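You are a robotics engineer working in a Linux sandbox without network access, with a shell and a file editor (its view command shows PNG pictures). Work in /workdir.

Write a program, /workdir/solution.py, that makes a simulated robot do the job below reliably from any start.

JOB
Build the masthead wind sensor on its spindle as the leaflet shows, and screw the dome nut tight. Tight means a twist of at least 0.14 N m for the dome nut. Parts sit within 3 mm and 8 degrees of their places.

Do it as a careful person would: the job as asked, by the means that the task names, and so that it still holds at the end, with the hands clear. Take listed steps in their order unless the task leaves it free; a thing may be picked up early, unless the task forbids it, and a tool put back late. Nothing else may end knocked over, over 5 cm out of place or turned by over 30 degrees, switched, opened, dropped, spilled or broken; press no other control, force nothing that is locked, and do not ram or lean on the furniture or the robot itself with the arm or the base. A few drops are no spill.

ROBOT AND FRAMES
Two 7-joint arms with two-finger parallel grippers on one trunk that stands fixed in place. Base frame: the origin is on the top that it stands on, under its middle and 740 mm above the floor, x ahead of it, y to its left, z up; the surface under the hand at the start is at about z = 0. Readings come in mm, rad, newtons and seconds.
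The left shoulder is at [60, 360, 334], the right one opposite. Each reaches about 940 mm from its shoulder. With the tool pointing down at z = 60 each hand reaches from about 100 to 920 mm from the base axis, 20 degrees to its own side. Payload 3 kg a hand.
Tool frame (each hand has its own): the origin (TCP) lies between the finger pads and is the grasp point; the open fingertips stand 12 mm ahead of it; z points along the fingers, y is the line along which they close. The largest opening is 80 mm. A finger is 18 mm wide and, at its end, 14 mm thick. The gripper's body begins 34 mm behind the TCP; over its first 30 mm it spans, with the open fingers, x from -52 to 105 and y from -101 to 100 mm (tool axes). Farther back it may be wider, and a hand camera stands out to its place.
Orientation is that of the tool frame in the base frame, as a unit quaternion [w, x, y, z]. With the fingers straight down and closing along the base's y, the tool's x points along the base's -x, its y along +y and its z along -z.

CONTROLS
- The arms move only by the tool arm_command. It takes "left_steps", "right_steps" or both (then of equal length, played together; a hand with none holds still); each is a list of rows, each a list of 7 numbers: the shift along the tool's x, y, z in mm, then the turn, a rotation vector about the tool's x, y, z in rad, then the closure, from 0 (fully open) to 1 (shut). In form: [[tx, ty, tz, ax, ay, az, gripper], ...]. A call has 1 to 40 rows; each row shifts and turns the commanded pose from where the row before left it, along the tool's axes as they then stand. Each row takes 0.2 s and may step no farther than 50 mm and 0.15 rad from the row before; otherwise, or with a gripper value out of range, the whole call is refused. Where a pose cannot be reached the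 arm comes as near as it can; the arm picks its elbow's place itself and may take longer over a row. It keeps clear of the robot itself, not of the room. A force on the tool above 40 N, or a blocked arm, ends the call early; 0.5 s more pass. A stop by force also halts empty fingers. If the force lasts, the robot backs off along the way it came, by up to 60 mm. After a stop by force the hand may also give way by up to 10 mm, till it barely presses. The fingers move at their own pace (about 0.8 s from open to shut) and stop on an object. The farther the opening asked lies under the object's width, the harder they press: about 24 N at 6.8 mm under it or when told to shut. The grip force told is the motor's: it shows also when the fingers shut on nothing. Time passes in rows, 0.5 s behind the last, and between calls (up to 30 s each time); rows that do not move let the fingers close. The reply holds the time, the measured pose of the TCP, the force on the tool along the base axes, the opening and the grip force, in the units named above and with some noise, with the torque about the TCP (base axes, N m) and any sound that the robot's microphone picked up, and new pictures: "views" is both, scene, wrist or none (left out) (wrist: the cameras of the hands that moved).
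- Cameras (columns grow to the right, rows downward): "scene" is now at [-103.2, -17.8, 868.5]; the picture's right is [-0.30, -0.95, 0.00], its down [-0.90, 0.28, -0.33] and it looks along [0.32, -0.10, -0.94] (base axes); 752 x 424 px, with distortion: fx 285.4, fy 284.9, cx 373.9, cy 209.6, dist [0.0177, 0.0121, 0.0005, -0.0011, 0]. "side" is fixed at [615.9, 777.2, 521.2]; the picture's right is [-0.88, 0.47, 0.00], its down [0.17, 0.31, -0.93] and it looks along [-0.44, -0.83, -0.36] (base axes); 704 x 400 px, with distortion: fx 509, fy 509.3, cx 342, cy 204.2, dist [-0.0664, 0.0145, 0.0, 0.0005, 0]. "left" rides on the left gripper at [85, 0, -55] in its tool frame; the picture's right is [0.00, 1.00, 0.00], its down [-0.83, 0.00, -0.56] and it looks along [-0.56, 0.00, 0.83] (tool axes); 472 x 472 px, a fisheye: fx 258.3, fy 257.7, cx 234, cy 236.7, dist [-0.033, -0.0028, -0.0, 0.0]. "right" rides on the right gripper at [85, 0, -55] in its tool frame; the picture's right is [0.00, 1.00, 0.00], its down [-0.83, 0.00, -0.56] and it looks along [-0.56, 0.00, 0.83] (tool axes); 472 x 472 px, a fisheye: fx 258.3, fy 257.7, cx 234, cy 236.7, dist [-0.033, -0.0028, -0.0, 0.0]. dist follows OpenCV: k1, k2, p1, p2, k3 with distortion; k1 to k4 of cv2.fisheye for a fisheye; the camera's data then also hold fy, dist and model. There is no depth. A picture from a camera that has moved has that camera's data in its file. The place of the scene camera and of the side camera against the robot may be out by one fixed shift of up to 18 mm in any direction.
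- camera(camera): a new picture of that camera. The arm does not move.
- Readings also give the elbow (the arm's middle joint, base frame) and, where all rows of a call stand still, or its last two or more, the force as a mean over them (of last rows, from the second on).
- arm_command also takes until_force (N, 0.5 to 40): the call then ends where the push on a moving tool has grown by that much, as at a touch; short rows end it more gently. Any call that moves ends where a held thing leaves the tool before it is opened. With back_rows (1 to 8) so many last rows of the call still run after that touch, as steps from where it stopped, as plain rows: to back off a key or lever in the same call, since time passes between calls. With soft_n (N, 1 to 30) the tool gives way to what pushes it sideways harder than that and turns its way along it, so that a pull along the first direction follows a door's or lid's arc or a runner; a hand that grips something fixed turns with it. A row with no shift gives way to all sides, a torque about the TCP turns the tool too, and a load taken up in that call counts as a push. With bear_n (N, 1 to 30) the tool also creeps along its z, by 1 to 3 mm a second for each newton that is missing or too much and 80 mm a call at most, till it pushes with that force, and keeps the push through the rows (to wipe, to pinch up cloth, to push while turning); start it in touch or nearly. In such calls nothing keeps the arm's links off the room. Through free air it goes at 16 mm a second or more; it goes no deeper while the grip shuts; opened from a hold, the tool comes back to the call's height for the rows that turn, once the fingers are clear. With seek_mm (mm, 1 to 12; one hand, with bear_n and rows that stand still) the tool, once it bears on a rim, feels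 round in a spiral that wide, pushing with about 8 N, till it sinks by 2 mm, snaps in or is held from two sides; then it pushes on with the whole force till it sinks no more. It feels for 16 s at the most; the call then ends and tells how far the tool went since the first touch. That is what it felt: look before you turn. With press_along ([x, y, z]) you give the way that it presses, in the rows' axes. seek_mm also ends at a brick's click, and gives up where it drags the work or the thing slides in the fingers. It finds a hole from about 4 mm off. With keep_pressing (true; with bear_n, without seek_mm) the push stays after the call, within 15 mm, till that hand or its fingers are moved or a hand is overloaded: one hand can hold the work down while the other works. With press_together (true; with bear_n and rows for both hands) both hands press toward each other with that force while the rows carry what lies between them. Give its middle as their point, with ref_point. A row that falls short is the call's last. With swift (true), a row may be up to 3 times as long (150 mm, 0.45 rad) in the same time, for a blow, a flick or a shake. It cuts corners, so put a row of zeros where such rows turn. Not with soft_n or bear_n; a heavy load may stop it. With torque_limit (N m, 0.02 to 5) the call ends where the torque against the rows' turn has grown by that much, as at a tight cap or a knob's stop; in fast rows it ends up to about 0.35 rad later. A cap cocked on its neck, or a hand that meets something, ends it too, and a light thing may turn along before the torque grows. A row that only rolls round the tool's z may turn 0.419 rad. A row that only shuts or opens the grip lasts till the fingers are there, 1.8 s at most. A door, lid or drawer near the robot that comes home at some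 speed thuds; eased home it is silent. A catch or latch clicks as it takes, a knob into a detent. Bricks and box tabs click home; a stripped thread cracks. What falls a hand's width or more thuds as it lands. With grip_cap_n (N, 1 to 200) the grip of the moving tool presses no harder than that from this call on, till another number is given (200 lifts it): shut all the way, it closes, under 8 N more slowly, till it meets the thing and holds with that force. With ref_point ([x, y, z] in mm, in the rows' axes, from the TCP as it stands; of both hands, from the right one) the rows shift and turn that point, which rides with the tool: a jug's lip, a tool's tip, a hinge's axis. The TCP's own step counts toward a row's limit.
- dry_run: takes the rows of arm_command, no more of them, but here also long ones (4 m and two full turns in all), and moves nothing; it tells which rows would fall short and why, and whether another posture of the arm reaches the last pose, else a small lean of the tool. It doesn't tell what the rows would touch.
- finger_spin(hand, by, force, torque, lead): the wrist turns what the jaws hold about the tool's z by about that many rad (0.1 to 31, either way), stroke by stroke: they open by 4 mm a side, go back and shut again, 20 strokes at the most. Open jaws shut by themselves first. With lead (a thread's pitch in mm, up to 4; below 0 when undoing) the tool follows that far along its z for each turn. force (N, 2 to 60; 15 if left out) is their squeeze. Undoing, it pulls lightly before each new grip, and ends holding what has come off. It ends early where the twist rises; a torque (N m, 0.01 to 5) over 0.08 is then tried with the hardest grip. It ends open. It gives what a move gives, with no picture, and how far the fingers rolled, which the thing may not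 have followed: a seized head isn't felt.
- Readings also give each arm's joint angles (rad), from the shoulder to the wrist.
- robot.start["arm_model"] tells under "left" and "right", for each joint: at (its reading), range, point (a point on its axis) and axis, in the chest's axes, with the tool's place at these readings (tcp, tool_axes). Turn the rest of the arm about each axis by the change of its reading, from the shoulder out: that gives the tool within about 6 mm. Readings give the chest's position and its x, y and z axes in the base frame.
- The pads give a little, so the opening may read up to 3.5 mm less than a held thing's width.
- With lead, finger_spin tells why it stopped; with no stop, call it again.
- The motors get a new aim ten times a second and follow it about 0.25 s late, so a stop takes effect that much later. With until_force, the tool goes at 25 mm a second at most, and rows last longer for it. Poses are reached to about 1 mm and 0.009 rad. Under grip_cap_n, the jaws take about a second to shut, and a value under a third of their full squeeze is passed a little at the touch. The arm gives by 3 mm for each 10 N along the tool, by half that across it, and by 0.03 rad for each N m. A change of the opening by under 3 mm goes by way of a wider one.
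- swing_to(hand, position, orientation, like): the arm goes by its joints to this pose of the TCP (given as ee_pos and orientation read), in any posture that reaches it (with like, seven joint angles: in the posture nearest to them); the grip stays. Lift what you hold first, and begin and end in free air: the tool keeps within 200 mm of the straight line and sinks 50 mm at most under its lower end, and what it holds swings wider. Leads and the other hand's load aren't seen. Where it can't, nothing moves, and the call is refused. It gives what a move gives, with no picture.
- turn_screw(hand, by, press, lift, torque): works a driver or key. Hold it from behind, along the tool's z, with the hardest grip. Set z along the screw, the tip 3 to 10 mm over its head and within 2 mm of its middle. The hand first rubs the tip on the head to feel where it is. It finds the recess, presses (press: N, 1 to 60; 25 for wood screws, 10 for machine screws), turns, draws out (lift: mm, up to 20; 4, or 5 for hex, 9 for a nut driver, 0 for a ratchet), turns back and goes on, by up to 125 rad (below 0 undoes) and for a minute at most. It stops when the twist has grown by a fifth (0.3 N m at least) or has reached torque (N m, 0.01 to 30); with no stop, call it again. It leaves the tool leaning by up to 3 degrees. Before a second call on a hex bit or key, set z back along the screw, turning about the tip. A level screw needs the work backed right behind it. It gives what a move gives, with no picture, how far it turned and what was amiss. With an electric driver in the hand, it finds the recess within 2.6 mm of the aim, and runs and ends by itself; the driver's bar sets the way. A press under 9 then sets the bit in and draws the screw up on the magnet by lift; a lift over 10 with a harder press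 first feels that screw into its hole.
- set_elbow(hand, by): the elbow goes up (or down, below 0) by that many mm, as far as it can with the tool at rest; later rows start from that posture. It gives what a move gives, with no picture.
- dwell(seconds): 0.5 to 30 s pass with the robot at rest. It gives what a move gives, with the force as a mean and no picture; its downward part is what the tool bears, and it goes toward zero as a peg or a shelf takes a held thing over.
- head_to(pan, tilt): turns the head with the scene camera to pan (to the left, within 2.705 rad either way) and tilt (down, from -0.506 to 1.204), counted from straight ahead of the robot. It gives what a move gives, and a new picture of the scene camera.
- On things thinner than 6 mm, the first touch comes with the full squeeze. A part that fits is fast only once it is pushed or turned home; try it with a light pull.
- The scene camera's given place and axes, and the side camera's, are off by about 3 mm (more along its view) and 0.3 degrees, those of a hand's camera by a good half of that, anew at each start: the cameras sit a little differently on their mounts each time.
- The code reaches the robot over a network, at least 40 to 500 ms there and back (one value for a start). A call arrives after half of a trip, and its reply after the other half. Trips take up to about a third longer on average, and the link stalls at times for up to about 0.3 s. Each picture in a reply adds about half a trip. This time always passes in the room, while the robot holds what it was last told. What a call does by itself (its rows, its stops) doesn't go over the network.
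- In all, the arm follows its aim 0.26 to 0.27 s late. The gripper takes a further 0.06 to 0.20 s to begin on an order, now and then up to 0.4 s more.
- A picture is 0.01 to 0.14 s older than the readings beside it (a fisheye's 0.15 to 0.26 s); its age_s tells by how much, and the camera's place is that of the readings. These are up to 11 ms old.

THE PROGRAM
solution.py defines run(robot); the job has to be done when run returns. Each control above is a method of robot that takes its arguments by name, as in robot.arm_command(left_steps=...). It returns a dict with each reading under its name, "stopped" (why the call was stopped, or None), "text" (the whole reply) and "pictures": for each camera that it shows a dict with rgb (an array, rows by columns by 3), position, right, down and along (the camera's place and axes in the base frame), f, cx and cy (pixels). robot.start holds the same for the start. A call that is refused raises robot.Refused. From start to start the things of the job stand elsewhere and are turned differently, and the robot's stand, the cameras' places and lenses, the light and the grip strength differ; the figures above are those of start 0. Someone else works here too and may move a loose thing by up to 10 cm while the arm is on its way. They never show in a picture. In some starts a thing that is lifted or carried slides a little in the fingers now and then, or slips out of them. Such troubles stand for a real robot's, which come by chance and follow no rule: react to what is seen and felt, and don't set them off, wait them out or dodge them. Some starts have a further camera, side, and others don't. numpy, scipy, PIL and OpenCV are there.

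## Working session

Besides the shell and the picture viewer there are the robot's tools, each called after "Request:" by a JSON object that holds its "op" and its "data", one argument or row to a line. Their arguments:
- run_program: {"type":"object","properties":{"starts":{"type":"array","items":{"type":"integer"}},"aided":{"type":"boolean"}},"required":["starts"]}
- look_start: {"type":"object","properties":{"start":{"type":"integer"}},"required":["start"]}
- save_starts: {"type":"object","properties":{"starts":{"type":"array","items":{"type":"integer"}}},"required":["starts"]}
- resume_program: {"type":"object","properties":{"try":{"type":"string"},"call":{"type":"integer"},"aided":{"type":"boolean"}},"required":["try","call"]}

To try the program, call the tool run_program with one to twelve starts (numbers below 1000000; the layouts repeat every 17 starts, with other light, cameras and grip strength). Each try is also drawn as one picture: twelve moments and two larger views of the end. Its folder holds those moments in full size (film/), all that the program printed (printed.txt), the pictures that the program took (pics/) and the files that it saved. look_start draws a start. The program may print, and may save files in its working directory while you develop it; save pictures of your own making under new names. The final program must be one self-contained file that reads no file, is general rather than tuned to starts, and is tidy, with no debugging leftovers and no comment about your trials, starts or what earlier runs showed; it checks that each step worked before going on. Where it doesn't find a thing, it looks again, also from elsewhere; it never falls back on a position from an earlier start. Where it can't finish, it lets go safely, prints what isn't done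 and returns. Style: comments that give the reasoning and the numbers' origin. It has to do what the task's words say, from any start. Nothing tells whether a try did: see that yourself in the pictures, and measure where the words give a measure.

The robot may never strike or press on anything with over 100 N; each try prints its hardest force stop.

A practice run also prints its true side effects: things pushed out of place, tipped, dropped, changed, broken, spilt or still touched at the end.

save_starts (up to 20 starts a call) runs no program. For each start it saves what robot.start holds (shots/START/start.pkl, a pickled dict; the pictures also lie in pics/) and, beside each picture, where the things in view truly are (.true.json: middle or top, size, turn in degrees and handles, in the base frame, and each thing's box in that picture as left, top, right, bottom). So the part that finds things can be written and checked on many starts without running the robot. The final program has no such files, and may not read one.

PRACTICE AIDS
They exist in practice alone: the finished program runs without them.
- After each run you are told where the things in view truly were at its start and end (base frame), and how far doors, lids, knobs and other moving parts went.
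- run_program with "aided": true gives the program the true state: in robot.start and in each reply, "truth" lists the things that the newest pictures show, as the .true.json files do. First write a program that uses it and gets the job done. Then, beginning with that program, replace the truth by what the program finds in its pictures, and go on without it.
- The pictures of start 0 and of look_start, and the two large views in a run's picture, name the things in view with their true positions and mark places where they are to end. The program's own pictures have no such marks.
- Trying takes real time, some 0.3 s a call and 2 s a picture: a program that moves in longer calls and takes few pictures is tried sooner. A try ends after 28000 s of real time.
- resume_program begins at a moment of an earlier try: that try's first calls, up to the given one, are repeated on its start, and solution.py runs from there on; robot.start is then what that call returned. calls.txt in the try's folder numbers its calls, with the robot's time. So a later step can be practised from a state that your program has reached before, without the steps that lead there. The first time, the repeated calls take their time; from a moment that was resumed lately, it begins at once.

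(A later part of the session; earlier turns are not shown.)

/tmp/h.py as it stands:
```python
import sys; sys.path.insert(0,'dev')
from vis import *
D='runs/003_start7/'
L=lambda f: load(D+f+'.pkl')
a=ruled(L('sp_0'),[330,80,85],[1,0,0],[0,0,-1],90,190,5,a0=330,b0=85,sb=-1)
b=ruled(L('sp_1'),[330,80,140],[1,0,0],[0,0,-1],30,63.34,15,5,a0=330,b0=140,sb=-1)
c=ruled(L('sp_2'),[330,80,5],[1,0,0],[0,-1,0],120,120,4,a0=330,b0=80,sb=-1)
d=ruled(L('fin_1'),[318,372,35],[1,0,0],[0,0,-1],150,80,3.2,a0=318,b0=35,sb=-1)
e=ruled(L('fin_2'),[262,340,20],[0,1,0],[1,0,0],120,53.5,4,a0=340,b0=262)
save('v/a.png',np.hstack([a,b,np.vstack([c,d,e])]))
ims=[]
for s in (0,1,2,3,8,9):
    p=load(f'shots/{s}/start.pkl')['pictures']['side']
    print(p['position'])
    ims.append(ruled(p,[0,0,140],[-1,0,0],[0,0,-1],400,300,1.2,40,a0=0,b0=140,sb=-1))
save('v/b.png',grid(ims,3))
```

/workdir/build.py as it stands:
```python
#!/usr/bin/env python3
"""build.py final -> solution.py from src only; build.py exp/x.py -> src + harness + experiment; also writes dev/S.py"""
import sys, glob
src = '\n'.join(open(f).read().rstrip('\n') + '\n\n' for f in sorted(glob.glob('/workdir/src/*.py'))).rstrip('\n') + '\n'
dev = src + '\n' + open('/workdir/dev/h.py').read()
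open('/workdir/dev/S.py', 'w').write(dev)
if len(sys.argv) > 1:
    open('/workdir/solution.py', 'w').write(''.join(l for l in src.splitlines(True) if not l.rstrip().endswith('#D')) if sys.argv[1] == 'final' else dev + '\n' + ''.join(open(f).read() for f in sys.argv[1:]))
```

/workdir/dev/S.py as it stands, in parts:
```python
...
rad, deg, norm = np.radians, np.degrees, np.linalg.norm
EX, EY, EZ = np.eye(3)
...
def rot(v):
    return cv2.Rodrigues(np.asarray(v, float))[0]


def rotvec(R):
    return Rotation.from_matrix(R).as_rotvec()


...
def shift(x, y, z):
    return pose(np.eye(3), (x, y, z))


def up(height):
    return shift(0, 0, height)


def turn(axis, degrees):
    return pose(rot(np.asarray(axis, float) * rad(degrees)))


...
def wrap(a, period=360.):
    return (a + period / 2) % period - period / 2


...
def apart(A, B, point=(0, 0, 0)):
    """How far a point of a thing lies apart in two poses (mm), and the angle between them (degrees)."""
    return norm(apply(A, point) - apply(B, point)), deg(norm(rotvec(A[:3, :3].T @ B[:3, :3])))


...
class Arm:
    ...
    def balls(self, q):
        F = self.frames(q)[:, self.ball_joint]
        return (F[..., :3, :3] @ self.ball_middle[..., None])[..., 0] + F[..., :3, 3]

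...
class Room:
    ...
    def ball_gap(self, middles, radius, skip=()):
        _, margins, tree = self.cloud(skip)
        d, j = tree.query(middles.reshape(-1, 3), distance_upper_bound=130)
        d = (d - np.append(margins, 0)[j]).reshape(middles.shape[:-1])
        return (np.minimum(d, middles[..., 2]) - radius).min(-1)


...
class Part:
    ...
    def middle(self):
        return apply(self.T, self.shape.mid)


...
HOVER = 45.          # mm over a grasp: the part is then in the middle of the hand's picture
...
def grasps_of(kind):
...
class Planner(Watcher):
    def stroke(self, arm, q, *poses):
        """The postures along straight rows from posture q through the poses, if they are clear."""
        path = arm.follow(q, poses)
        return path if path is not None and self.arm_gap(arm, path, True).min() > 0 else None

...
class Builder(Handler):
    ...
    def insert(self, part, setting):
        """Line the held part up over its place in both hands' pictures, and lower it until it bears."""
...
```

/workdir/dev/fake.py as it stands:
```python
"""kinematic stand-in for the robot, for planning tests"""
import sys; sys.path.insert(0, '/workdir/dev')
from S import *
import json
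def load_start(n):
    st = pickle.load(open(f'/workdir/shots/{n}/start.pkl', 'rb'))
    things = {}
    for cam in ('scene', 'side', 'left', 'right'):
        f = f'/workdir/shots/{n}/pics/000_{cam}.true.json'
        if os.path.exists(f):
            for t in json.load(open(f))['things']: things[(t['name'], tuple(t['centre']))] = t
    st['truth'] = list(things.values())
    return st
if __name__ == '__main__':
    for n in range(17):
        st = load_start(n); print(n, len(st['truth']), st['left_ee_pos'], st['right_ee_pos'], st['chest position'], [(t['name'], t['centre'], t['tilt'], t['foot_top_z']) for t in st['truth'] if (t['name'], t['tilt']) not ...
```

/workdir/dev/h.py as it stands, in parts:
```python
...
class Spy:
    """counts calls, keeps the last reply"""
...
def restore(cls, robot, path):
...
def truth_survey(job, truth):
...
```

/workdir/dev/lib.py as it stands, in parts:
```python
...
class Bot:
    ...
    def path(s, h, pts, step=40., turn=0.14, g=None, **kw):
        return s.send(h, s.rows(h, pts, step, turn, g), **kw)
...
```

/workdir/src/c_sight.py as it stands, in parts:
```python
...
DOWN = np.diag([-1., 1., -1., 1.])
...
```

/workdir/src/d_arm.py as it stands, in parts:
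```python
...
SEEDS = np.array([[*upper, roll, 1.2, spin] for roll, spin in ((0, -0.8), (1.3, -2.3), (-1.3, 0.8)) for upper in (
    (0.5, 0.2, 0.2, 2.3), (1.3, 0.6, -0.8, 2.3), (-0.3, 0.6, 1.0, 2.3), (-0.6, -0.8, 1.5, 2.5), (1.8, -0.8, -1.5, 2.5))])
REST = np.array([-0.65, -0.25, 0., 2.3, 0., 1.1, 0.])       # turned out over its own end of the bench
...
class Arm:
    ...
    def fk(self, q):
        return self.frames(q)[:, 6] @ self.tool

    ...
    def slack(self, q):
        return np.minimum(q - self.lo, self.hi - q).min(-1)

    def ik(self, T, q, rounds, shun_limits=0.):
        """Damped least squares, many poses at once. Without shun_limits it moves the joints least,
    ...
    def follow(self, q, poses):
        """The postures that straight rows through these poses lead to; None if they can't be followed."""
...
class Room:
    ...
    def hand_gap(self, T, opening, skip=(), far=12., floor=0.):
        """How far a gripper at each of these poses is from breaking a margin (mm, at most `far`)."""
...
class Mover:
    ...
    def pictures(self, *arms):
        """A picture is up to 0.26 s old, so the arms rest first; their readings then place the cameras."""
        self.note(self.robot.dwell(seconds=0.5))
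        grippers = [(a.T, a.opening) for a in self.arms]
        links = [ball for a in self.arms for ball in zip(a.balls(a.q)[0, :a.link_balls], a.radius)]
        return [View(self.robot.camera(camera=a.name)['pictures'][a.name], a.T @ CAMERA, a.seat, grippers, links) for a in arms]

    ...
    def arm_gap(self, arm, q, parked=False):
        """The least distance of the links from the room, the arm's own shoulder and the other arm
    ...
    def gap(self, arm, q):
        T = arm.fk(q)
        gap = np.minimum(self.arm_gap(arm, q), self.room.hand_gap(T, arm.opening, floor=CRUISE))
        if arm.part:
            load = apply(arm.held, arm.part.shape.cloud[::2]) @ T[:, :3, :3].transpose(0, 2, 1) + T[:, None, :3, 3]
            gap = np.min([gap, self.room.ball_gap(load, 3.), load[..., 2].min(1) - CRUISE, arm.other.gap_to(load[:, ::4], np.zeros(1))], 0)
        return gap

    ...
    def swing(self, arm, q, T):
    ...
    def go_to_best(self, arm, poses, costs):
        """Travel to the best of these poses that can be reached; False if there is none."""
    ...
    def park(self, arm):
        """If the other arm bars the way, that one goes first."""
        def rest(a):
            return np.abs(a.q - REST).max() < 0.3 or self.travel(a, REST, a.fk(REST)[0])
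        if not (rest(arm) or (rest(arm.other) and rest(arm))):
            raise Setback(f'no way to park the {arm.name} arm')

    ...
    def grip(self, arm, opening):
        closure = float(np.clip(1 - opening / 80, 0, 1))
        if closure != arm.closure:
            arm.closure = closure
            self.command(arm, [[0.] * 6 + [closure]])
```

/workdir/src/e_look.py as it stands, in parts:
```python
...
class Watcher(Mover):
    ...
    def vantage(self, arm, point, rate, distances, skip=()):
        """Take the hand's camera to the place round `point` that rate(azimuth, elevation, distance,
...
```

View /workdir/start0/pics/000_side.png

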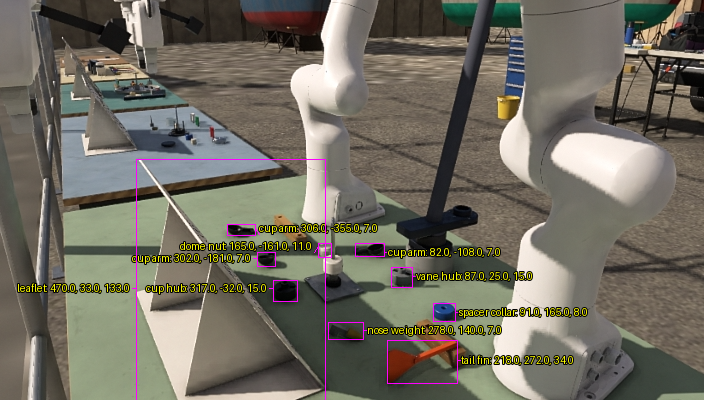

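```bash
cd /workdir && cat > dev/t4.py <<'E'
import sys; sys.path.insert(0, '/workdir/dev')
from fake import *
class R:
    def __init__(s, st): s.start = st
def setup(n):
    st = load_start(n); job = Builder(R(st)); truth_survey(job, st['truth'])
    for a in job.arms: a.q = REST.copy(); a.T = a.aim = a.fk(REST)[0]
    return job
def why(job, part, grasps=None, place=None, rise=HOVER, top=8):
    place = part.T if place is None else place
    rows = []
    for g in grasps or grasps_of(part.kind):
        T = place @ g.T
        if T[2, 2] > -0.5: continue
        gaps = {}
        for name in job.room.things:
            if name == part.name: continue
            others = tuple(k for k in job.room.things if k != name)
            gaps[name] = min(job.room.hand_gap(up(h) @ T, g.width + 10, others, 8.)[0] for h in (0, rise / 2, rise))
        w = min(gaps, key=gaps.get); rows.append((gaps[w], w, T, g))
    rows.sort(key=lambda r: -r[0])
    print(part.name, len(rows), collections.Counter((r[1] if r[0] <= 0 else 'free') for r in rows))
    for gp, w, T, g in rows[:top]:
        s = f'  gap {gp:.1f} {w} z={T[:3,2].round(2)} x={T[:3,0].round(2)} final={g.final}'
        if gp > 0:
            for arm in job.arms:
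                G = up(rise) @ T; seeds = np.vstack([arm.q, SEEDS])
                q, miss = arm.ik(np.repeat(G[None], len(seeds), 0), seeds, 28, 0.4); ok = miss < 2e-3
                if not ok.any(): s += f'\n      {arm.name}: no ik'; continue
                q = q[ok]; sl = arm.slack(q); ag = job.arm_gap(arm, q, True); k = np.argmax(np.minimum(sl * 25, ag))
                s += f'\n      {arm.name}: q={q[k]} slack {sl[k]:.2f} armgap {ag[k]:.0f} stroke {job.stroke(arm, q[k], T) is not None} follow {arm.follow(q[k], [T]) is not None}'
        print(s)
if __name__ == '__main__':
    job = setup(int(sys.argv[1]))
    for n in sys.argv[2:]: why(job, job.parts[n])
E
python3 dev/t4.py 3 "tail fin"; python3 dev/t4.py 0 "tail fin" "vane hub" "cup hub" "spacer collar"; python3 dev/fake.py | cut -c1-200; python3 -c "
import sys; sys.path.insert(0,'dev')
from fake import *
for t in load_start(0)['truth']: print(t['name'], t['centre'], t['yaw'])"
```

```text
tail fin 6 Counter({'free': 6})
  gap 2.1 racks z=[ 0.13  0.   -0.99] x=[-0.99  0.   -0.13] final=True
      left: q=[-1.06  0.05  1.33  2.93  2.29 -0.11 -2.04] slack 0.01 armgap 13 stroke False follow False
      right: q=[ 0.92  1.1   0.6   1.16 -0.77  1.06  1.64] slack 0.44 armgap -33 stroke False follow True
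  gap 2.1 racks z=[ 0.13  0.   -0.99] x=[ 0.99 -0.    0.13] final=True
      left: q=[ 0.38  0.05 -0.71  2.88 -2.5  -0.12 -0.95] slack 0.06 armgap 43 stroke False follow False
      right: q=[ 0.79  1.22  0.87  1.14 -1.05  1.17 -1.43] slack 0.51 armgap -26 stroke False follow True
  gap 1.3 racks z=[-0.04  0.   -1.  ] x=[-1.    0.    0.04] final=True
      left: q=[-0.86  0.27  1.    2.76  2.46 -0.35 -2.35] slack 0.02 armgap 65 stroke True follow True
      right: q=[ 0.88  1.15  0.65  1.09 -0.63  1.1   1.51] slack 0.57 armgap -19 stroke False follow True
  gap 1.3 racks z=[-0.04  0.   -1.  ] x=[ 1.   -0.   -0.04] final=True
      left: q=[ 0.71  0.26 -0.94  2.74 -2.52 -0.34 -0.82] slack 0.03 armgap 68 stroke True follow True
      right: q=[ 0.78  1.25  0.88  1.07 -0.87  1.18 -1.56] slack 0.48 armgap -12 stroke False follow True
  gap 0.7 racks z=[-0.3   0.   -0.95] x=[-0.95  0.    0.3 ] final=True
      left: q=[-1.22 -1.12  1.67  2.94  1.31  1.29 -0.89] slack 0.00 armgap 5 stroke False follow False
      right: q=[ 0.97  1.18  0.46  0.92 -0.16  1.2   1.25] slack 0.55 armgap 12 stroke True follow True
  gap 0.7 racks z=[-0.3   0.   -0.95] x=[ 0.95 -0.   -0.3 ] final=True
      left: q=[-2.01  1.1   1.48  2.94 -1.31  1.29 -2.33] slack 0.00 armgap -11 stroke False follow False
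      right: q=[ 0.88  1.24  0.66  0.91 -0.37  1.23 -1.82] slack 0.49 armgap 17 stroke True follow True
tail fin 6 Counter({'free': 3, 'left foot': 3})
  gap 1.3 racks z=[-0.04  0.   -1.  ] x=[ 1.   -0.   -0.04] final=True
      left: q=[-1.74 -0.07  2.15  2.94 -2.78 -0.22  0.05] slack 0.00 armgap -7 stroke False follow False
      right: q=[ 0.48  1.06  1.05  1.76 -1.05  1.01 -1.2 ] slack 0.66 armgap -35 stroke False follow True
  gap 0.7 racks z=[-0.3   0.   -0.95] x=[-0.95  0.    0.3 ] final=True
      left: no ik
      right: q=[ 0.62  0.89  0.78  1.75 -0.41  0.83  1.52] slack 0.56 armgap 2 stroke True follow True
  gap 0.7 racks z=[-0.3   0.   -0.95] x=[ 0.95 -0.   -0.3 ] final=True
      left: no ik
      right: q=[ 0.46  1.07  1.01  1.73 -0.71  0.94 -1.46] slack 0.66 armgap 20 stroke True follow True
  gap -1.0 left foot z=[ 0.13  0.   -0.99] x=[ 0.99 -0.    0.13] final=True
  gap -4.3 left foot z=[-0.04  0.   -1.  ] x=[-1.    0.    0.04] final=True
  gap -7.3 left foot z=[ 0.13  0.   -0.99] x=[-0.99  0.   -0.13] final=True
vane hub 252 Counter({'stand': 244, 'base': 5, 'spindle': 3})
  gap -9.9 stand z=[-0.57 -0.63 -0.53] x=[-0.35 -0.39  0.85] final=True
  gap -9.9 stand z=[-0.67 -0.52 -0.53] x=[-0.42 -0.33  0.85] final=True
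  gap -9.9 stand z=[-0.45 -0.72 -0.53] x=[-0.28 -0.45  0.85] final=True
  gap -9.9 stand z=[-0.32 -0.79 -0.53] x=[-0.2  -0.49  0.85] final=True
  gap -9.9 stand z=[-0.18 -0.83 -0.53] x=[-0.11 -0.52  0.85] final=True
  gap -11.7 stand z=[-0.63  0.57 -0.53] x=[-0.39  0.35  0.85] final=True
  gap -12.0 stand z=[-0.03 -0.85 -0.53] x=[-0.02 -0.53  0.85] final=True
  gap -12.5 stand z=[-0.09 -0.41 -0.91] x=[ 0.19  0.89 -0.42] final=False
cup hub 252 Counter({'leaflet': 133, 'spindle': 48, 'stand': 48, 'base': 17, 'free': 6})
  gap 8.0 stand z=[ 0.  0. -1.] x=[-0.89 -0.45  0.  ] final=True
      left: q=[-1.1  -0.61  2.22  2.41  1.    0.57  0.77] slack 0.53 armgap 36 stroke True follow True
      right: q=[-0.91 -0.7   2.02  2.54  1.24  0.66 -0.41] slack 0.40 armgap 24 stroke True follow True
  gap 4.4 base z=[ 0.  0. -1.] x=[-0.96 -0.29  0.  ] final=True
      left: q=[-1.12 -0.59  2.24  2.41  0.98  0.56  0.61] slack 0.53 armgap 39 stroke True follow True
      right: q=[-0.89 -0.74  2.    2.54  1.27  0.7  -0.25] slack 0.40 armgap 17 stroke False follow True
  gap 4.4 spindle z=[ 0.3   0.16 -0.94] x=[0.84 0.43 0.34] final=False
      left: q=[-0.09  0.76  1.11  2.37 -1.42  1.02 -0.6 ] slack 0.57 armgap 32 stroke True follow True
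      right: q=[ 0.58  0.29  0.17  2.55 -1.85  0.14 -1.05] slack 0.39 armgap 32 stroke True follow True
  gap 1.1 leaflet z=[-0.33  0.08 -0.94] x=[-0.92  0.21  0.34] final=False
      left: q=[ 1.86  0.66 -0.91  2.23  0.91  1.02  0.05] slack 0.70 armgap 34 stroke True follow True
      right: q=[-1.27 -0.53  2.16  2.45  1.07  0.9   0.24] slack 0.48 armgap 34 stroke True follow True
  gap 0.8 leaflet z=[-0.34  0.02 -0.94] x=[-0.94  0.05  0.34] final=False
      left: q=[ 1.85  0.64 -0.91  2.26  0.97  1.    0.17] slack 0.68 armgap 33 stroke True follow True
      right: q=[ 1.88  0.56 -0.99  2.43  1.    0.93  0.13] slack 0.51 armgap 33 stroke True follow True
  gap 0.3 leaflet z=[-0.34 -0.04 -0.94] x=[-0.93 -0.11  0.34] final=False
      left: q=[-1.26 -0.65  2.19  2.28  1.07  1.    0.27] slack 0.66 armgap 32 stroke True follow True
      right: q=[ 1.9   0.58 -1.    2.41  0.95  0.96  0.01] slack 0.53 armgap 32 stroke True follow True
  gap -0.2 leaflet z=[-0.33 -0.1  -0.94] x=[-0.9  -0.27  0.34] final=False
  gap -0.7 leaflet z=[-0.31  0.13 -0.94] x=[-0.86  0.37  0.34] final=False
spacer collar 252 Counter({'stand': 106, 'free': 74, 'left foot': 62, 'racks': 9, 'vane hub': 1})
  gap 8.0 stand z=[ 0.  0. -1.] x=[-0.6 -0.8  0. ] final=False
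      left: q=[ 1.01  0.18  0.65  2.86  2.46 -0.17  0.11] slack 0.07 armgap 31 stroke True follow True
      right: q=[ 0.43  0.85  1.03  2.2  -1.13  0.79  1.31] slack 0.74 armgap 8 stroke True follow True
  gap 8.0 stand z=[ 0.  0. -1.] x=[-0.45 -0.89  0.  ] final=False
      left: q=[ 1.01  0.18  0.65  2.86  2.47 -0.17  0.28] slack 0.08 armgap 31 stroke True follow True
      right: q=[ 0.41  0.88  1.05  2.2  -1.15  0.82  1.15] slack 0.74 armgap 8 stroke True follow True
  gap 8.0 stand z=[ 0.  0. -1.] x=[-0.29 -0.96  0.  ] final=False
      left: q=[ 1.02  0.18  0.64  2.86  2.47 -0.17  0.45] slack 0.08 armgap 30 stroke True follow True
      right: q=[ 0.4   0.9   1.07  2.19 -1.17  0.83  0.98] slack 0.74 armgap 8 stroke True follow True
  gap 8.0 stand z=[ 0.  0. -1.] x=[-0.12 -0.99  0.  ] final=False
      left: q=[ 1.02  0.18  0.64  2.86  2.47 -0.17  0.62] slack 0.08 armgap 30 stroke True follow True
      right: q=[ 0.39  0.91  1.08  2.19 -1.19  0.85  0.81] slack 0.74 armgap 8 stroke True follow True
  gap 8.0 stand z=[ 0.  0. -1.] x=[ 0.05 -1.    0.  ] final=False
      left: q=[ 1.02  0.18  0.64  2.86  2.48 -0.17  0.79] slack 0.08 armgap 30 stroke True follow True
      right: q=[ 0.38  0.92  1.08  2.19 -1.2   0.86  0.64] slack 0.74 armgap 8 stroke True follow True
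  gap 8.0 stand z=[ 0.  0. -1.] x=[ 0.68 -0.73  0.  ] final=False
      left: q=[ 1.79  0.18 -0.61  2.85 -2.51 -0.17 -0.26] slack 0.08 armgap 55 stroke True follow True
      right: q=[ 0.37  0.95  1.11  2.19 -1.22  0.88 -0.04] slack 0.75 armgap 8 stroke True follow True
  gap 8.0 stand z=[ 0.  0. -1.] x=[ 0.8 -0.6  0. ] final=False
      left: q=[ 1.06  0.18  0.58  2.85  2.54 -0.17  1.58] slack 0.09 armgap 30 stroke True follow True
      right: q=[ 0.36  0.95  1.11  2.19 -1.23  0.89 -0.22] slack 0.75 armgap 8 stroke True follow True
  gap 8.0 stand z=[ 0.  0. -1.] x=[ 0.89 -0.45  0.  ] final=False
      left: q=[ 1.1   0.18  0.52  2.84  2.6  -0.17  1.68] slack 0.10 armgap 30 stroke True follow True
      right: q=[ 0.36  0.96  1.11  2.19 -1.23  0.89 -0.39] slack 0.75 armgap 8 stroke True follow True
0 10 [668.8, 189.6, 423.5] [489.2, -245.8, 424.2] [-0.0, 0.0, 333.7] []
1 10 [500.6, 260.4, 412.4] [520.0, -120.9, 410.1] [0.1, -0.1, 334.1] []
2 10 [608.1, 183.0, 372.9] [635.3, -258.4, 355.2] [-0.1, 0.0, 334.1] []
3 10 [515.9, 310.4, 383.8] [543.6, -157.1, 348.7] [-0.0, -0.2, 334.1] []
4 10 [483.5, 42.1, 423.8] [537.6, -375.7, 397.5] [0.1, -0.0, 333.9] [('nose weight', [228.0, 35.0, 12.0], 88, [-4.0, 28.0])]
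5 10 [516.4, 231.3, 334.6] [518.8, -165.5, 353.8] [-0.2, -0.2, 333.9] [('cup arm', [286.0, -25.0, 9.0], 64, [-10.0, 29.0])]
6 10 [631.1, 236.8, 389.2] [513.7, -196.0, 329.0] [-0.0, 0.1, 333.9] []
7 10 [577.0, 232.9, 409.2] [514.8, -283.1, 403.0] [0.1, -0.0, 334.1] []
8 10 [605.6, 148.4, 396.7] [429.7, -364.7, 420.5] [0.0, -0.0, 334.0] []
9 10 [589.5, 249.1, 412.0] [618.7, -278.3, 333.6] [-0.0, -0.0, 334.0] []
10 10 [521.7, 157.5, 333.1] [552.6, -321.9, 390.6] [0.1, -0.1, 333.9] []
11 10 [479.4, 193.4, 390.3] [558.7, -232.0, 335.4] [0.0, 0.0, 334.0] []
12 10 [487.1, 176.3, 432.6] [519.1, -178.8, 366.9] [-0.2, -0.1, 334.0] []
13 10 [324.7, 461.5, 361.0] [484.8, 17.7, 418.3] [0.1, -0.2, 334.0] []
14 10 [540.3, 437.5, 418.2] [483.1, -44.3, 366.0] [0.1, -0.0, 334.0] [('nose weight', [311.0, 112.0, 10.0], 7, [-6.0, 27.0])]
15 10 [550.2, 287.8, 405.1] [613.5, -279.7, 368.7] [-0.1, 0.0, 334.3] []
16 10 [579.1, 208.3, 352.1] [599.6, -222.5, 370.3] [0.1, 0.0, 334.1] []
vane hub [87.0, 25.0, 15.0] 118.0
spacer collar [91.0, 165.0, 8.0] 43.0
cup hub [317.0, -32.0, 15.0] -93.0
tail fin [218.0, 272.0, 34.0] 0.0
nose weight [278.0, 140.0, 7.0] 136.0
cup arm [306.0, -355.0, 7.0] -5.0
cup arm [302.0, -181.0, 7.0] 70.0
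cup arm [82.0, -108.0, 7.0] 153.0
dome nut [165.0, -161.0, 11.0] -70.0
leaflet [470.0, 33.0, 133.0] -88.0
```

```bash
cd /workdir && cat >> dev/t4.py <<'E'
def terms(job, arm, q):
    C, r, n = arm.balls(q), arm.radius, arm.link_balls
    O = arm.other.balls(REST)[0]; D = norm(C[0][:, None] - O, axis=-1) - r[:, None] - arm.other.radius
    return dict(room_up=job.room.ball_gap(C[:, 2:8], r[2:8] + 6, (arm.name + ' foot',))[0].round(), room_low=job.room.ball_gap(C[:, 8:n], r[8:n] + 3)[0].round(),
                own=((norm(C[:, 12:, None] - C[:, None, :4], axis=-1) - r[12:, None] - r[:4]).min() - 5).round(), other=(D.min() - 15).round(), pair=tuple(map(int, np.unravel_index(D.argmin(), D.shape))))
E
python3 - <<'E'
import sys; sys.path.insert(0,'/workdir/dev')
from t4 import *
import S
job=setup(3)
for R1 in ([-0.65,-0.25,0,2.3,0,1.1,0],[-1.2,-0.25,0,2.3,0,1.1,0],[-1.3,-0.5,0,2.3,0,1.0,0],[-1.57,-0.6,0,2.4,0,1.0,0]):
    S.REST[:]=R1
    B=job.left.balls(S.REST)[0]; print(R1, job.left.fk(S.REST)[0,:3,3], job.left.fk(S.REST)[0,:3,2], (B+job.left.radius[:,None]).max(0), (B-job.left.radius[:,None]).min(0))
    for q in ([0.92,1.1,0.6,1.16,-0.77,1.06,1.64],[0.78,1.25,0.88,1.07,-0.87,1.18,-1.56],[0.48,1.06,1.05,1.76,-1.05,1.01,-1.2],[0.62,0.89,0.78,1.75,-0.41,0.83,1.52]):
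        print('   ',terms(job,job.right,np.array(q)))
for n in range(17):
    j=setup(n); print(n, j.base[:2,3], [ (p.name[:5]+p.name[-1],p.middle[:2].round().astype(int).tolist()) for p in j.parts.values() if p.T is not None and (p.middle[0]<170 or p.middle[0]>j.base[0,3]+110)], [t['centre'][:2] for t in j.robot.start['truth'] if t['name']=='leaflet'])
E
```

```text
[-0.65, -0.25, 0, 2.3, 0, 1.1, 0] [431.26 642.55 349.06] [-0.01 -0.01 -1.  ] [523.17 748.6  772.67] [-58.3  240.08 262.1 ]
    {'room_up': np.float64(312.0), 'room_low': np.float64(37.0), 'own': np.float64(388.0), 'other': np.float64(-31.0), 'pair': (12, 1)}
    {'room_up': np.float64(276.0), 'room_low': np.float64(187.0), 'own': np.float64(391.0), 'other': np.float64(-12.0), 'pair': (12, 1)}
    {'room_up': np.float64(316.0), 'room_low': np.float64(43.0), 'own': np.float64(337.0), 'other': np.float64(-36.0), 'pair': (15, 1)}
    {'room_up': np.float64(331.0), 'room_low': np.float64(181.0), 'own': np.float64(354.0), 'other': np.float64(4.0), 'pair': (12, 1)}
[-1.2, -0.25, 0, 2.3, 0, 1.1, 0] [228.71 794.98 349.06] [-0.   -0.01 -1.  ] [344.85 868.69 772.67] [-68.08 232.7  262.1 ]
    {'room_up': np.float64(312.0), 'room_low': np.float64(37.0), 'own': np.float64(388.0), 'other': np.float64(-35.0), 'pair': (12, 1)}
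    {'room_up': np.float64(276.0), 'room_low': np.float64(187.0), 'own': np.float64(391.0), 'other': np.float64(-21.0), 'pair': (12, 1)}
    {'room_up': np.float64(316.0), 'room_low': np.float64(43.0), 'own': np.float64(337.0), 'other': np.float64(-39.0), 'pair': (15, 1)}
    {'room_up': np.float64(331.0), 'room_low': np.float64(181.0), 'own': np.float64(354.0), 'other': np.float64(18.0), 'pair': (12, 1)}
[-1.3, -0.5, 0, 2.3, 0, 1.0, 0] [184.18 808.78 478.45] [ 0.09  0.32 -0.94] [296.01 851.57 783.9 ] [-76.25 171.38 262.1 ]
    {'room_up': np.float64(312.0), 'room_low': np.float64(37.0), 'own': np.float64(388.0), 'other': np.float64(-33.0), 'pair': (12, 1)}
    {'room_up': np.float64(276.0), 'room_low': np.float64(187.0), 'own': np.float64(391.0), 'other': np.float64(-20.0), 'pair': (12, 1)}
    {'room_up': np.float64(316.0), 'room_low': np.float64(43.0), 'own': np.float64(337.0), 'other': np.float64(-37.0), 'pair': (15, 1)}
    {'room_up': np.float64(331.0), 'room_low': np.float64(181.0), 'own': np.float64(354.0), 'other': np.float64(22.0), 'pair': (12, 1)}
[-1.57, -0.6, 0, 2.4, 0, 1.0, 0] [ 59.91 794.43 468.97] [ 0.    0.33 -0.94] [194.88 837.59 774.42] [-72.14 144.19 262.1 ]
    {'room_up': np.float64(312.0), 'room_low': np.float64(37.0), 'own': np.float64(388.0), 'other': np.float64(-25.0), 'pair': (12, 1)}
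    {'room_up': np.float64(276.0), 'room_low': np.float64(187.0), 'own': np.float64(391.0), 'other': np.float64(-13.0), 'pair': (12, 1)}
    {'room_up': np.float64(316.0), 'room_low': np.float64(43.0), 'own': np.float64(337.0), 'other': np.float64(-26.0), 'pair': (15, 1)}
    {'room_up': np.float64(331.0), 'room_low': np.float64(181.0), 'own': np.float64(354.0), 'other': np.float64(29.0), 'pair': (15, 1)}
0 [220. -20.] [('vane b', [87, 25]), ('spacer', [91, 165]), ('cup a3', [82, -108]), ('dome t', [165, -161])] [[470.0, 33.0]]
1 [320. -20.] [('cup a1', [458, -57])] [[633.0, -70.0]]
2 [320. -20.] [('spacer', [132, 164]), ('cup hb', [461, 19]), ('cup a1', [166, -50]), ('dome t', [439, 176])] [[648.0, -41.0]]
3 [320.  80.] [('cup a2', [72, -133]), ('cup a3', [445, 12])] [[673.0, 57.0]]
4 [270.  30.] [('cup hb', [137, -2])] [[561.0, -93.0]]
5 [320.  30.] [] [[670.0, -71.0]]
6 [320.  80.] [('cup a1', [494, -260])] [[583.0, -3.0]]
7 [320.  80.] [('nose t', [151, 26]), ('cup hb', [114, -92])] [[621.0, 131.0]]
8 [320. -70.] [('nose t', [500, 134]), ('spacer', [160, -64]), ('cup hb', [167, 82]), ('cup a1', [469, 69]), ('cup a3', [440, -184])] [[640.0, -129.0]]
9 [320. -20.] [('cup hb', [168, 45]), ('dome t', [167, -98])] [[647.0, -145.0]]
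10 [320.  80.] [('vane b', [160, 190])] [[615.0, 41.0]]
11 [270. -20.] [('nose t', [388, 6]), ('spacer', [87, -55]), ('cup a2', [414, -97]), ('cup a3', [113, -182]), ('dome t', [392, 102])] [[578.0, 91.0]]
12 [270.  30.] [('vane b', [155, 46]), ('cup a2', [139, -69]), ('cup a3', [441, -139]), ('dome t', [98, 124])] [[596.0, -44.0]]
13 [320.  30.] [('nose t', [127, 237]), ('spacer', [470, 313]), ('cup a2', [115, 58])] [[648.0, 7.0]]
14 [270. 130.] [('vane b', [398, 318]), ('spacer', [155, 138]), ('cup hb', [157, 241]), ('cup a3', [416, 81])] [[549.0, 84.0]]
15 [320.  80.] [('cup hb', [452, -120])] [[621.0, 32.0]]
16 [320. -20.] [('vane b', [114, 206]), ('cup hb', [447, -146]), ('cup a1', [500, 6]), ('cup a2', [150, -12])] [[637.0, 0.0]]
```

```bash
cd /workdir && cat runs/021_start38/printed.txt | cut -c1-600; grep -h -i "refus\|dry" runs/*/printed.txt | cut -c1-500 | head -20; grep -n "tail fin\|left" runs/010_start3/printed.txt | cut -c1-200 | head
```

```text
left [-0.07  0.7   1.14  2.   -0.56  1.36 -0.3 ] [-1.03  0.42  1.86  2.89 -1.13  0.4   0.83] 
 [[345.0, -50.0, 163.0], [346.0, -43.0, 166.0], [343.0, -36.0, 169.0], [336.0, -27.0, 171.0], [323.0, -18.0, 170.0], [306.0, -6.0, 167.0], [283.0, 8.0, 161.0], [255.0, 25.0, 151.0], [221.0, 46.0, 139.0]] [12. 12. 12. 12. 12. 12. 12. 12. 12.] [1.03 0.92 0.81 0.7  0.59 0.48 0.37 0.26 0.15]
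0.25 ok [ 0.01 -0.04 -0.02  0.    0.03 -0.02 -0.02]
0.5 ok [ 0.   -0.03 -0.01  0.    0.03 -0.02 -0.02]
0.75 ok [-0.01 -0.01  0.    0.    0.   -0.01  0.  ]
1 a swing was refused: it found no way there; nothing moved
   [78] swing_to stopped: stopped (left hand): the force on the tool passed its limit at 40 N (the readings are from after the stop); the commanded pose is now the measured one
left [-0.8   0.48  1.68  2.67 -0.98  0.63  0.55] [-0.48  0.48  1.24  2.79 -1.58  0.39  1.18] 
 [[284.0, 9.0, 161.0], [280.0, 12.0, 149.0], [274.0, 15.0, 138.0], [268.0, 19.0, 128.0], [261.0, 23.0, 117.0], [252.0, 27.0, 107.0], [243.0, 33.0, 97.0], [232.0, 39.0, 88.0], [221.0, 46.0, 79.0]] [12.   12.   12.    9.84  0.85 -7.52 -3.19  6.83  9.16] [0.36 0.35 0.34 0.32 0.31 0.29 0.28 0.27 0.25]
0.25 ok [-0.   -0.01  0.    0.    0.01 -0.01 -0.01]
0.5 ok [ 0.01 -0.03 -0.    0.    0.02 -0.02 -0.01]
   [81] swing_to stopped: stopped (left hand): the force on the tool passed its limit at 40 N (the readings are from after the stop); the commanded pose is now the measured one
0.75 stopped (left hand): the force on the tool passed its limit at 40 N (the readings are from after the stop); the commanded pose is now the measured one
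   [82] swing_to stopped: stopped (left hand): the force on the tool passed its limit at 40 N (the readings are from after the stop); the commanded pose is now the measured one
1 stopped (left hand): the force on the tool passed its limit at 40 N (the readings are from after the stop); the commanded pose is now the measured one
   [83] dwell stopped: stopped (left hand): the force on the tool passed its limit at 53 N (the readings are from after the stop); the commanded pose is now the measured one
inspect nose weight: True d=0.7 r=180 [0.   1.16]
inspect cup arm 1: True d=0.3 r=0 [1.   1.15]
Refused: it found no way there; nothing moved
    raise Setback(f'a swing was refused: {why}')
<run_path>.Setback: a swing was refused: it found no way there; nothing moved
Refused: it found no way there; nothing moved
    raise Setback(f'a swing was refused: {why}')
<run_path>.Setback: a swing was refused: it found no way there; nothing moved
1 a swing was refused: it found no way there; nothing moved
```

```bash
cd /workdir && cat > exp/common.py <<'E'
import contextlib, traceback, json
def resume(robot, path):
    return restore(Builder, robot, '/workdir/runs/' + path)
@contextlib.contextmanager
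def logged():
    out = open('log.txt', 'w', buffering=1)
    try:
        with contextlib.redirect_stdout(out): yield
    except Exception:
        traceback.print_exc(file=out); print(traceback.format_exc()[-600:])
    out.close()
def peek(job, arm, point, az, el, d=(130, 160, 200), skip=('spindle',)):
    job.vantage(arm, point, lambda a, e, dd, r: (abs(wrap(a - az)) + 2 * abs(e - el) + dd / 3) / 20, d, skip)
    return job.pictures(arm)[0]
E
cat > exp/x11.py <<'E'
def run(robot):
  with logged():
    job = Builder(Spy(robot)); truth_survey(job, robot.start['truth'])
    job.park(job.right); job.park(job.left); arm = job.left; rng = np.random.default_rng(1)
    n = 0
    while n < 36:
        q = np.array([rng.uniform(-1.3, -0.3), rng.uniform(-0.6, 0.3), rng.uniform(-0.5, 1.5), rng.uniform(2.72, 3.02), rng.uniform(-2.6, 2.6), rng.uniform(-0.5, 1.4), rng.uniform(-2.5, 1)])
        T = arm.fk(q)[0]
        if job.gap(arm, q)[0] < 11 or T[2, 2] > -0.6 or T[2, 3] < 130 or job.gap(arm, np.linspace(arm.q, q, 30)).min() < 5 or np.abs(q - arm.q).max() > 2.2: continue
        n += 1; ok = job.swing(arm, q, T); arm.shunned = []
        print('OK ' if ok else 'REF', q, 'got', arm.q if ok else '', 'miss', np.round(apart(arm.T, T), 1) if ok else '', 'own', round(job.arm_gap(arm, q)[0]))
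    job.park(arm)
    def dry(arm, goal):
        w, d = rotvec(arm.aim[:3, :3].T @ goal[:3, :3]), goal[:3, 3] - arm.aim[:3, 3]; n = 30
        rows = [[*((arm.aim[:3, :3] @ rot(w * i / n)).T @ d / n).tolist(), *(w / n).tolist(), arm.closure] for i in range(n)]
        r = robot.dry_run(**{arm.name + '_steps': rows}); print(arm.aim[:3, 3], '->', goal[:3, 3], {k: v for k, v in r.items() if k != 'text'}, r['text'])
    arm = job.right; T = shift(230, -120, 110) @ DOWN
    job.grip(arm, 53); print(job.go_to_best(arm, np.array([T]), np.zeros(1)), arm.q)
    for G in (shift(50, 0, 14) @ DOWN, shift(87, 25, 14) @ DOWN, shift(87, 25, 14) @ turn(EY, 25) @ DOWN, shift(0, 0, 110) @ DOWN): dry(arm, G)
    T = shift(260, 270, 120) @ DOWN
    print(job.go_to_best(arm, np.array([T]), np.zeros(1)), arm.q)
    for G in (shift(110, 330, 35) @ DOWN, shift(185, 272, 35) @ DOWN): dry(arm, G)
E
python3 build.py exp/common.py exp/x11.py
```

```text
(no output)
```

Request:
{"op": "run_program", "data": {
  "starts": [0],
  "aided": true
}}

```text
start 0: the program ran to its end; ended at 113 s after 48 calls; force stops 0; side effects: none; picture: runs/022_start0/film.png
truly, at the start (base frame, mm): vane hub middle [87.0, 25.0, 15.0], turned 118.0 degrees; spacer collar middle [91.0, 165.0, 8.0], turned 43.0 degrees; cup hub middle [317.0, -32.0, 15.0], turned -93.0 degrees; tail fin middle [218.0, 272.0, 34.0], turned 0.0 degrees; nose weight middle [278.0, 140.0, 7.0], turned 136.0 degrees; cup arm middle [306.0, -355.0, 7.0], turned -5.0 degrees; cup arm middle [302.0, -181.0, 7.0], turned 70.0 degrees; cup arm middle [82.0, -108.0, 7.0], turned 153.0 degrees; dome nut middle [165.0, -161.0, 11.0], turned -70.0 degrees; leaflet middle [470.0, 33.0, 133.0], turned -88.0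 degrees
truly, at the end (base frame, mm): vane hub middle [87.0, 25.0, 15.0], turned 118.0 degrees; spacer collar middle [91.0, 165.0, 8.0], turned 43.0 degrees; cup hub middle [317.0, -32.0, 15.0], turned -93.0 degrees; tail fin middle [218.0, 272.0, 34.0], turned 0.0 degrees; nose weight middle [278.0, 140.0, 7.0], turned 136.0 degrees; cup arm middle [306.0, -355.0, 7.0], turned -5.0 degrees; cup arm middle [302.0, -181.0, 7.0], turned 70.0 degrees; cup arm middle [82.0, -108.0, 7.0], turned 153.0 degrees; dome nut middle [165.0, -161.0, 11.0], turned -70.0 degrees; leaflet middle [470.0, 33.0, 133.0], turned -88.0 degrees
```

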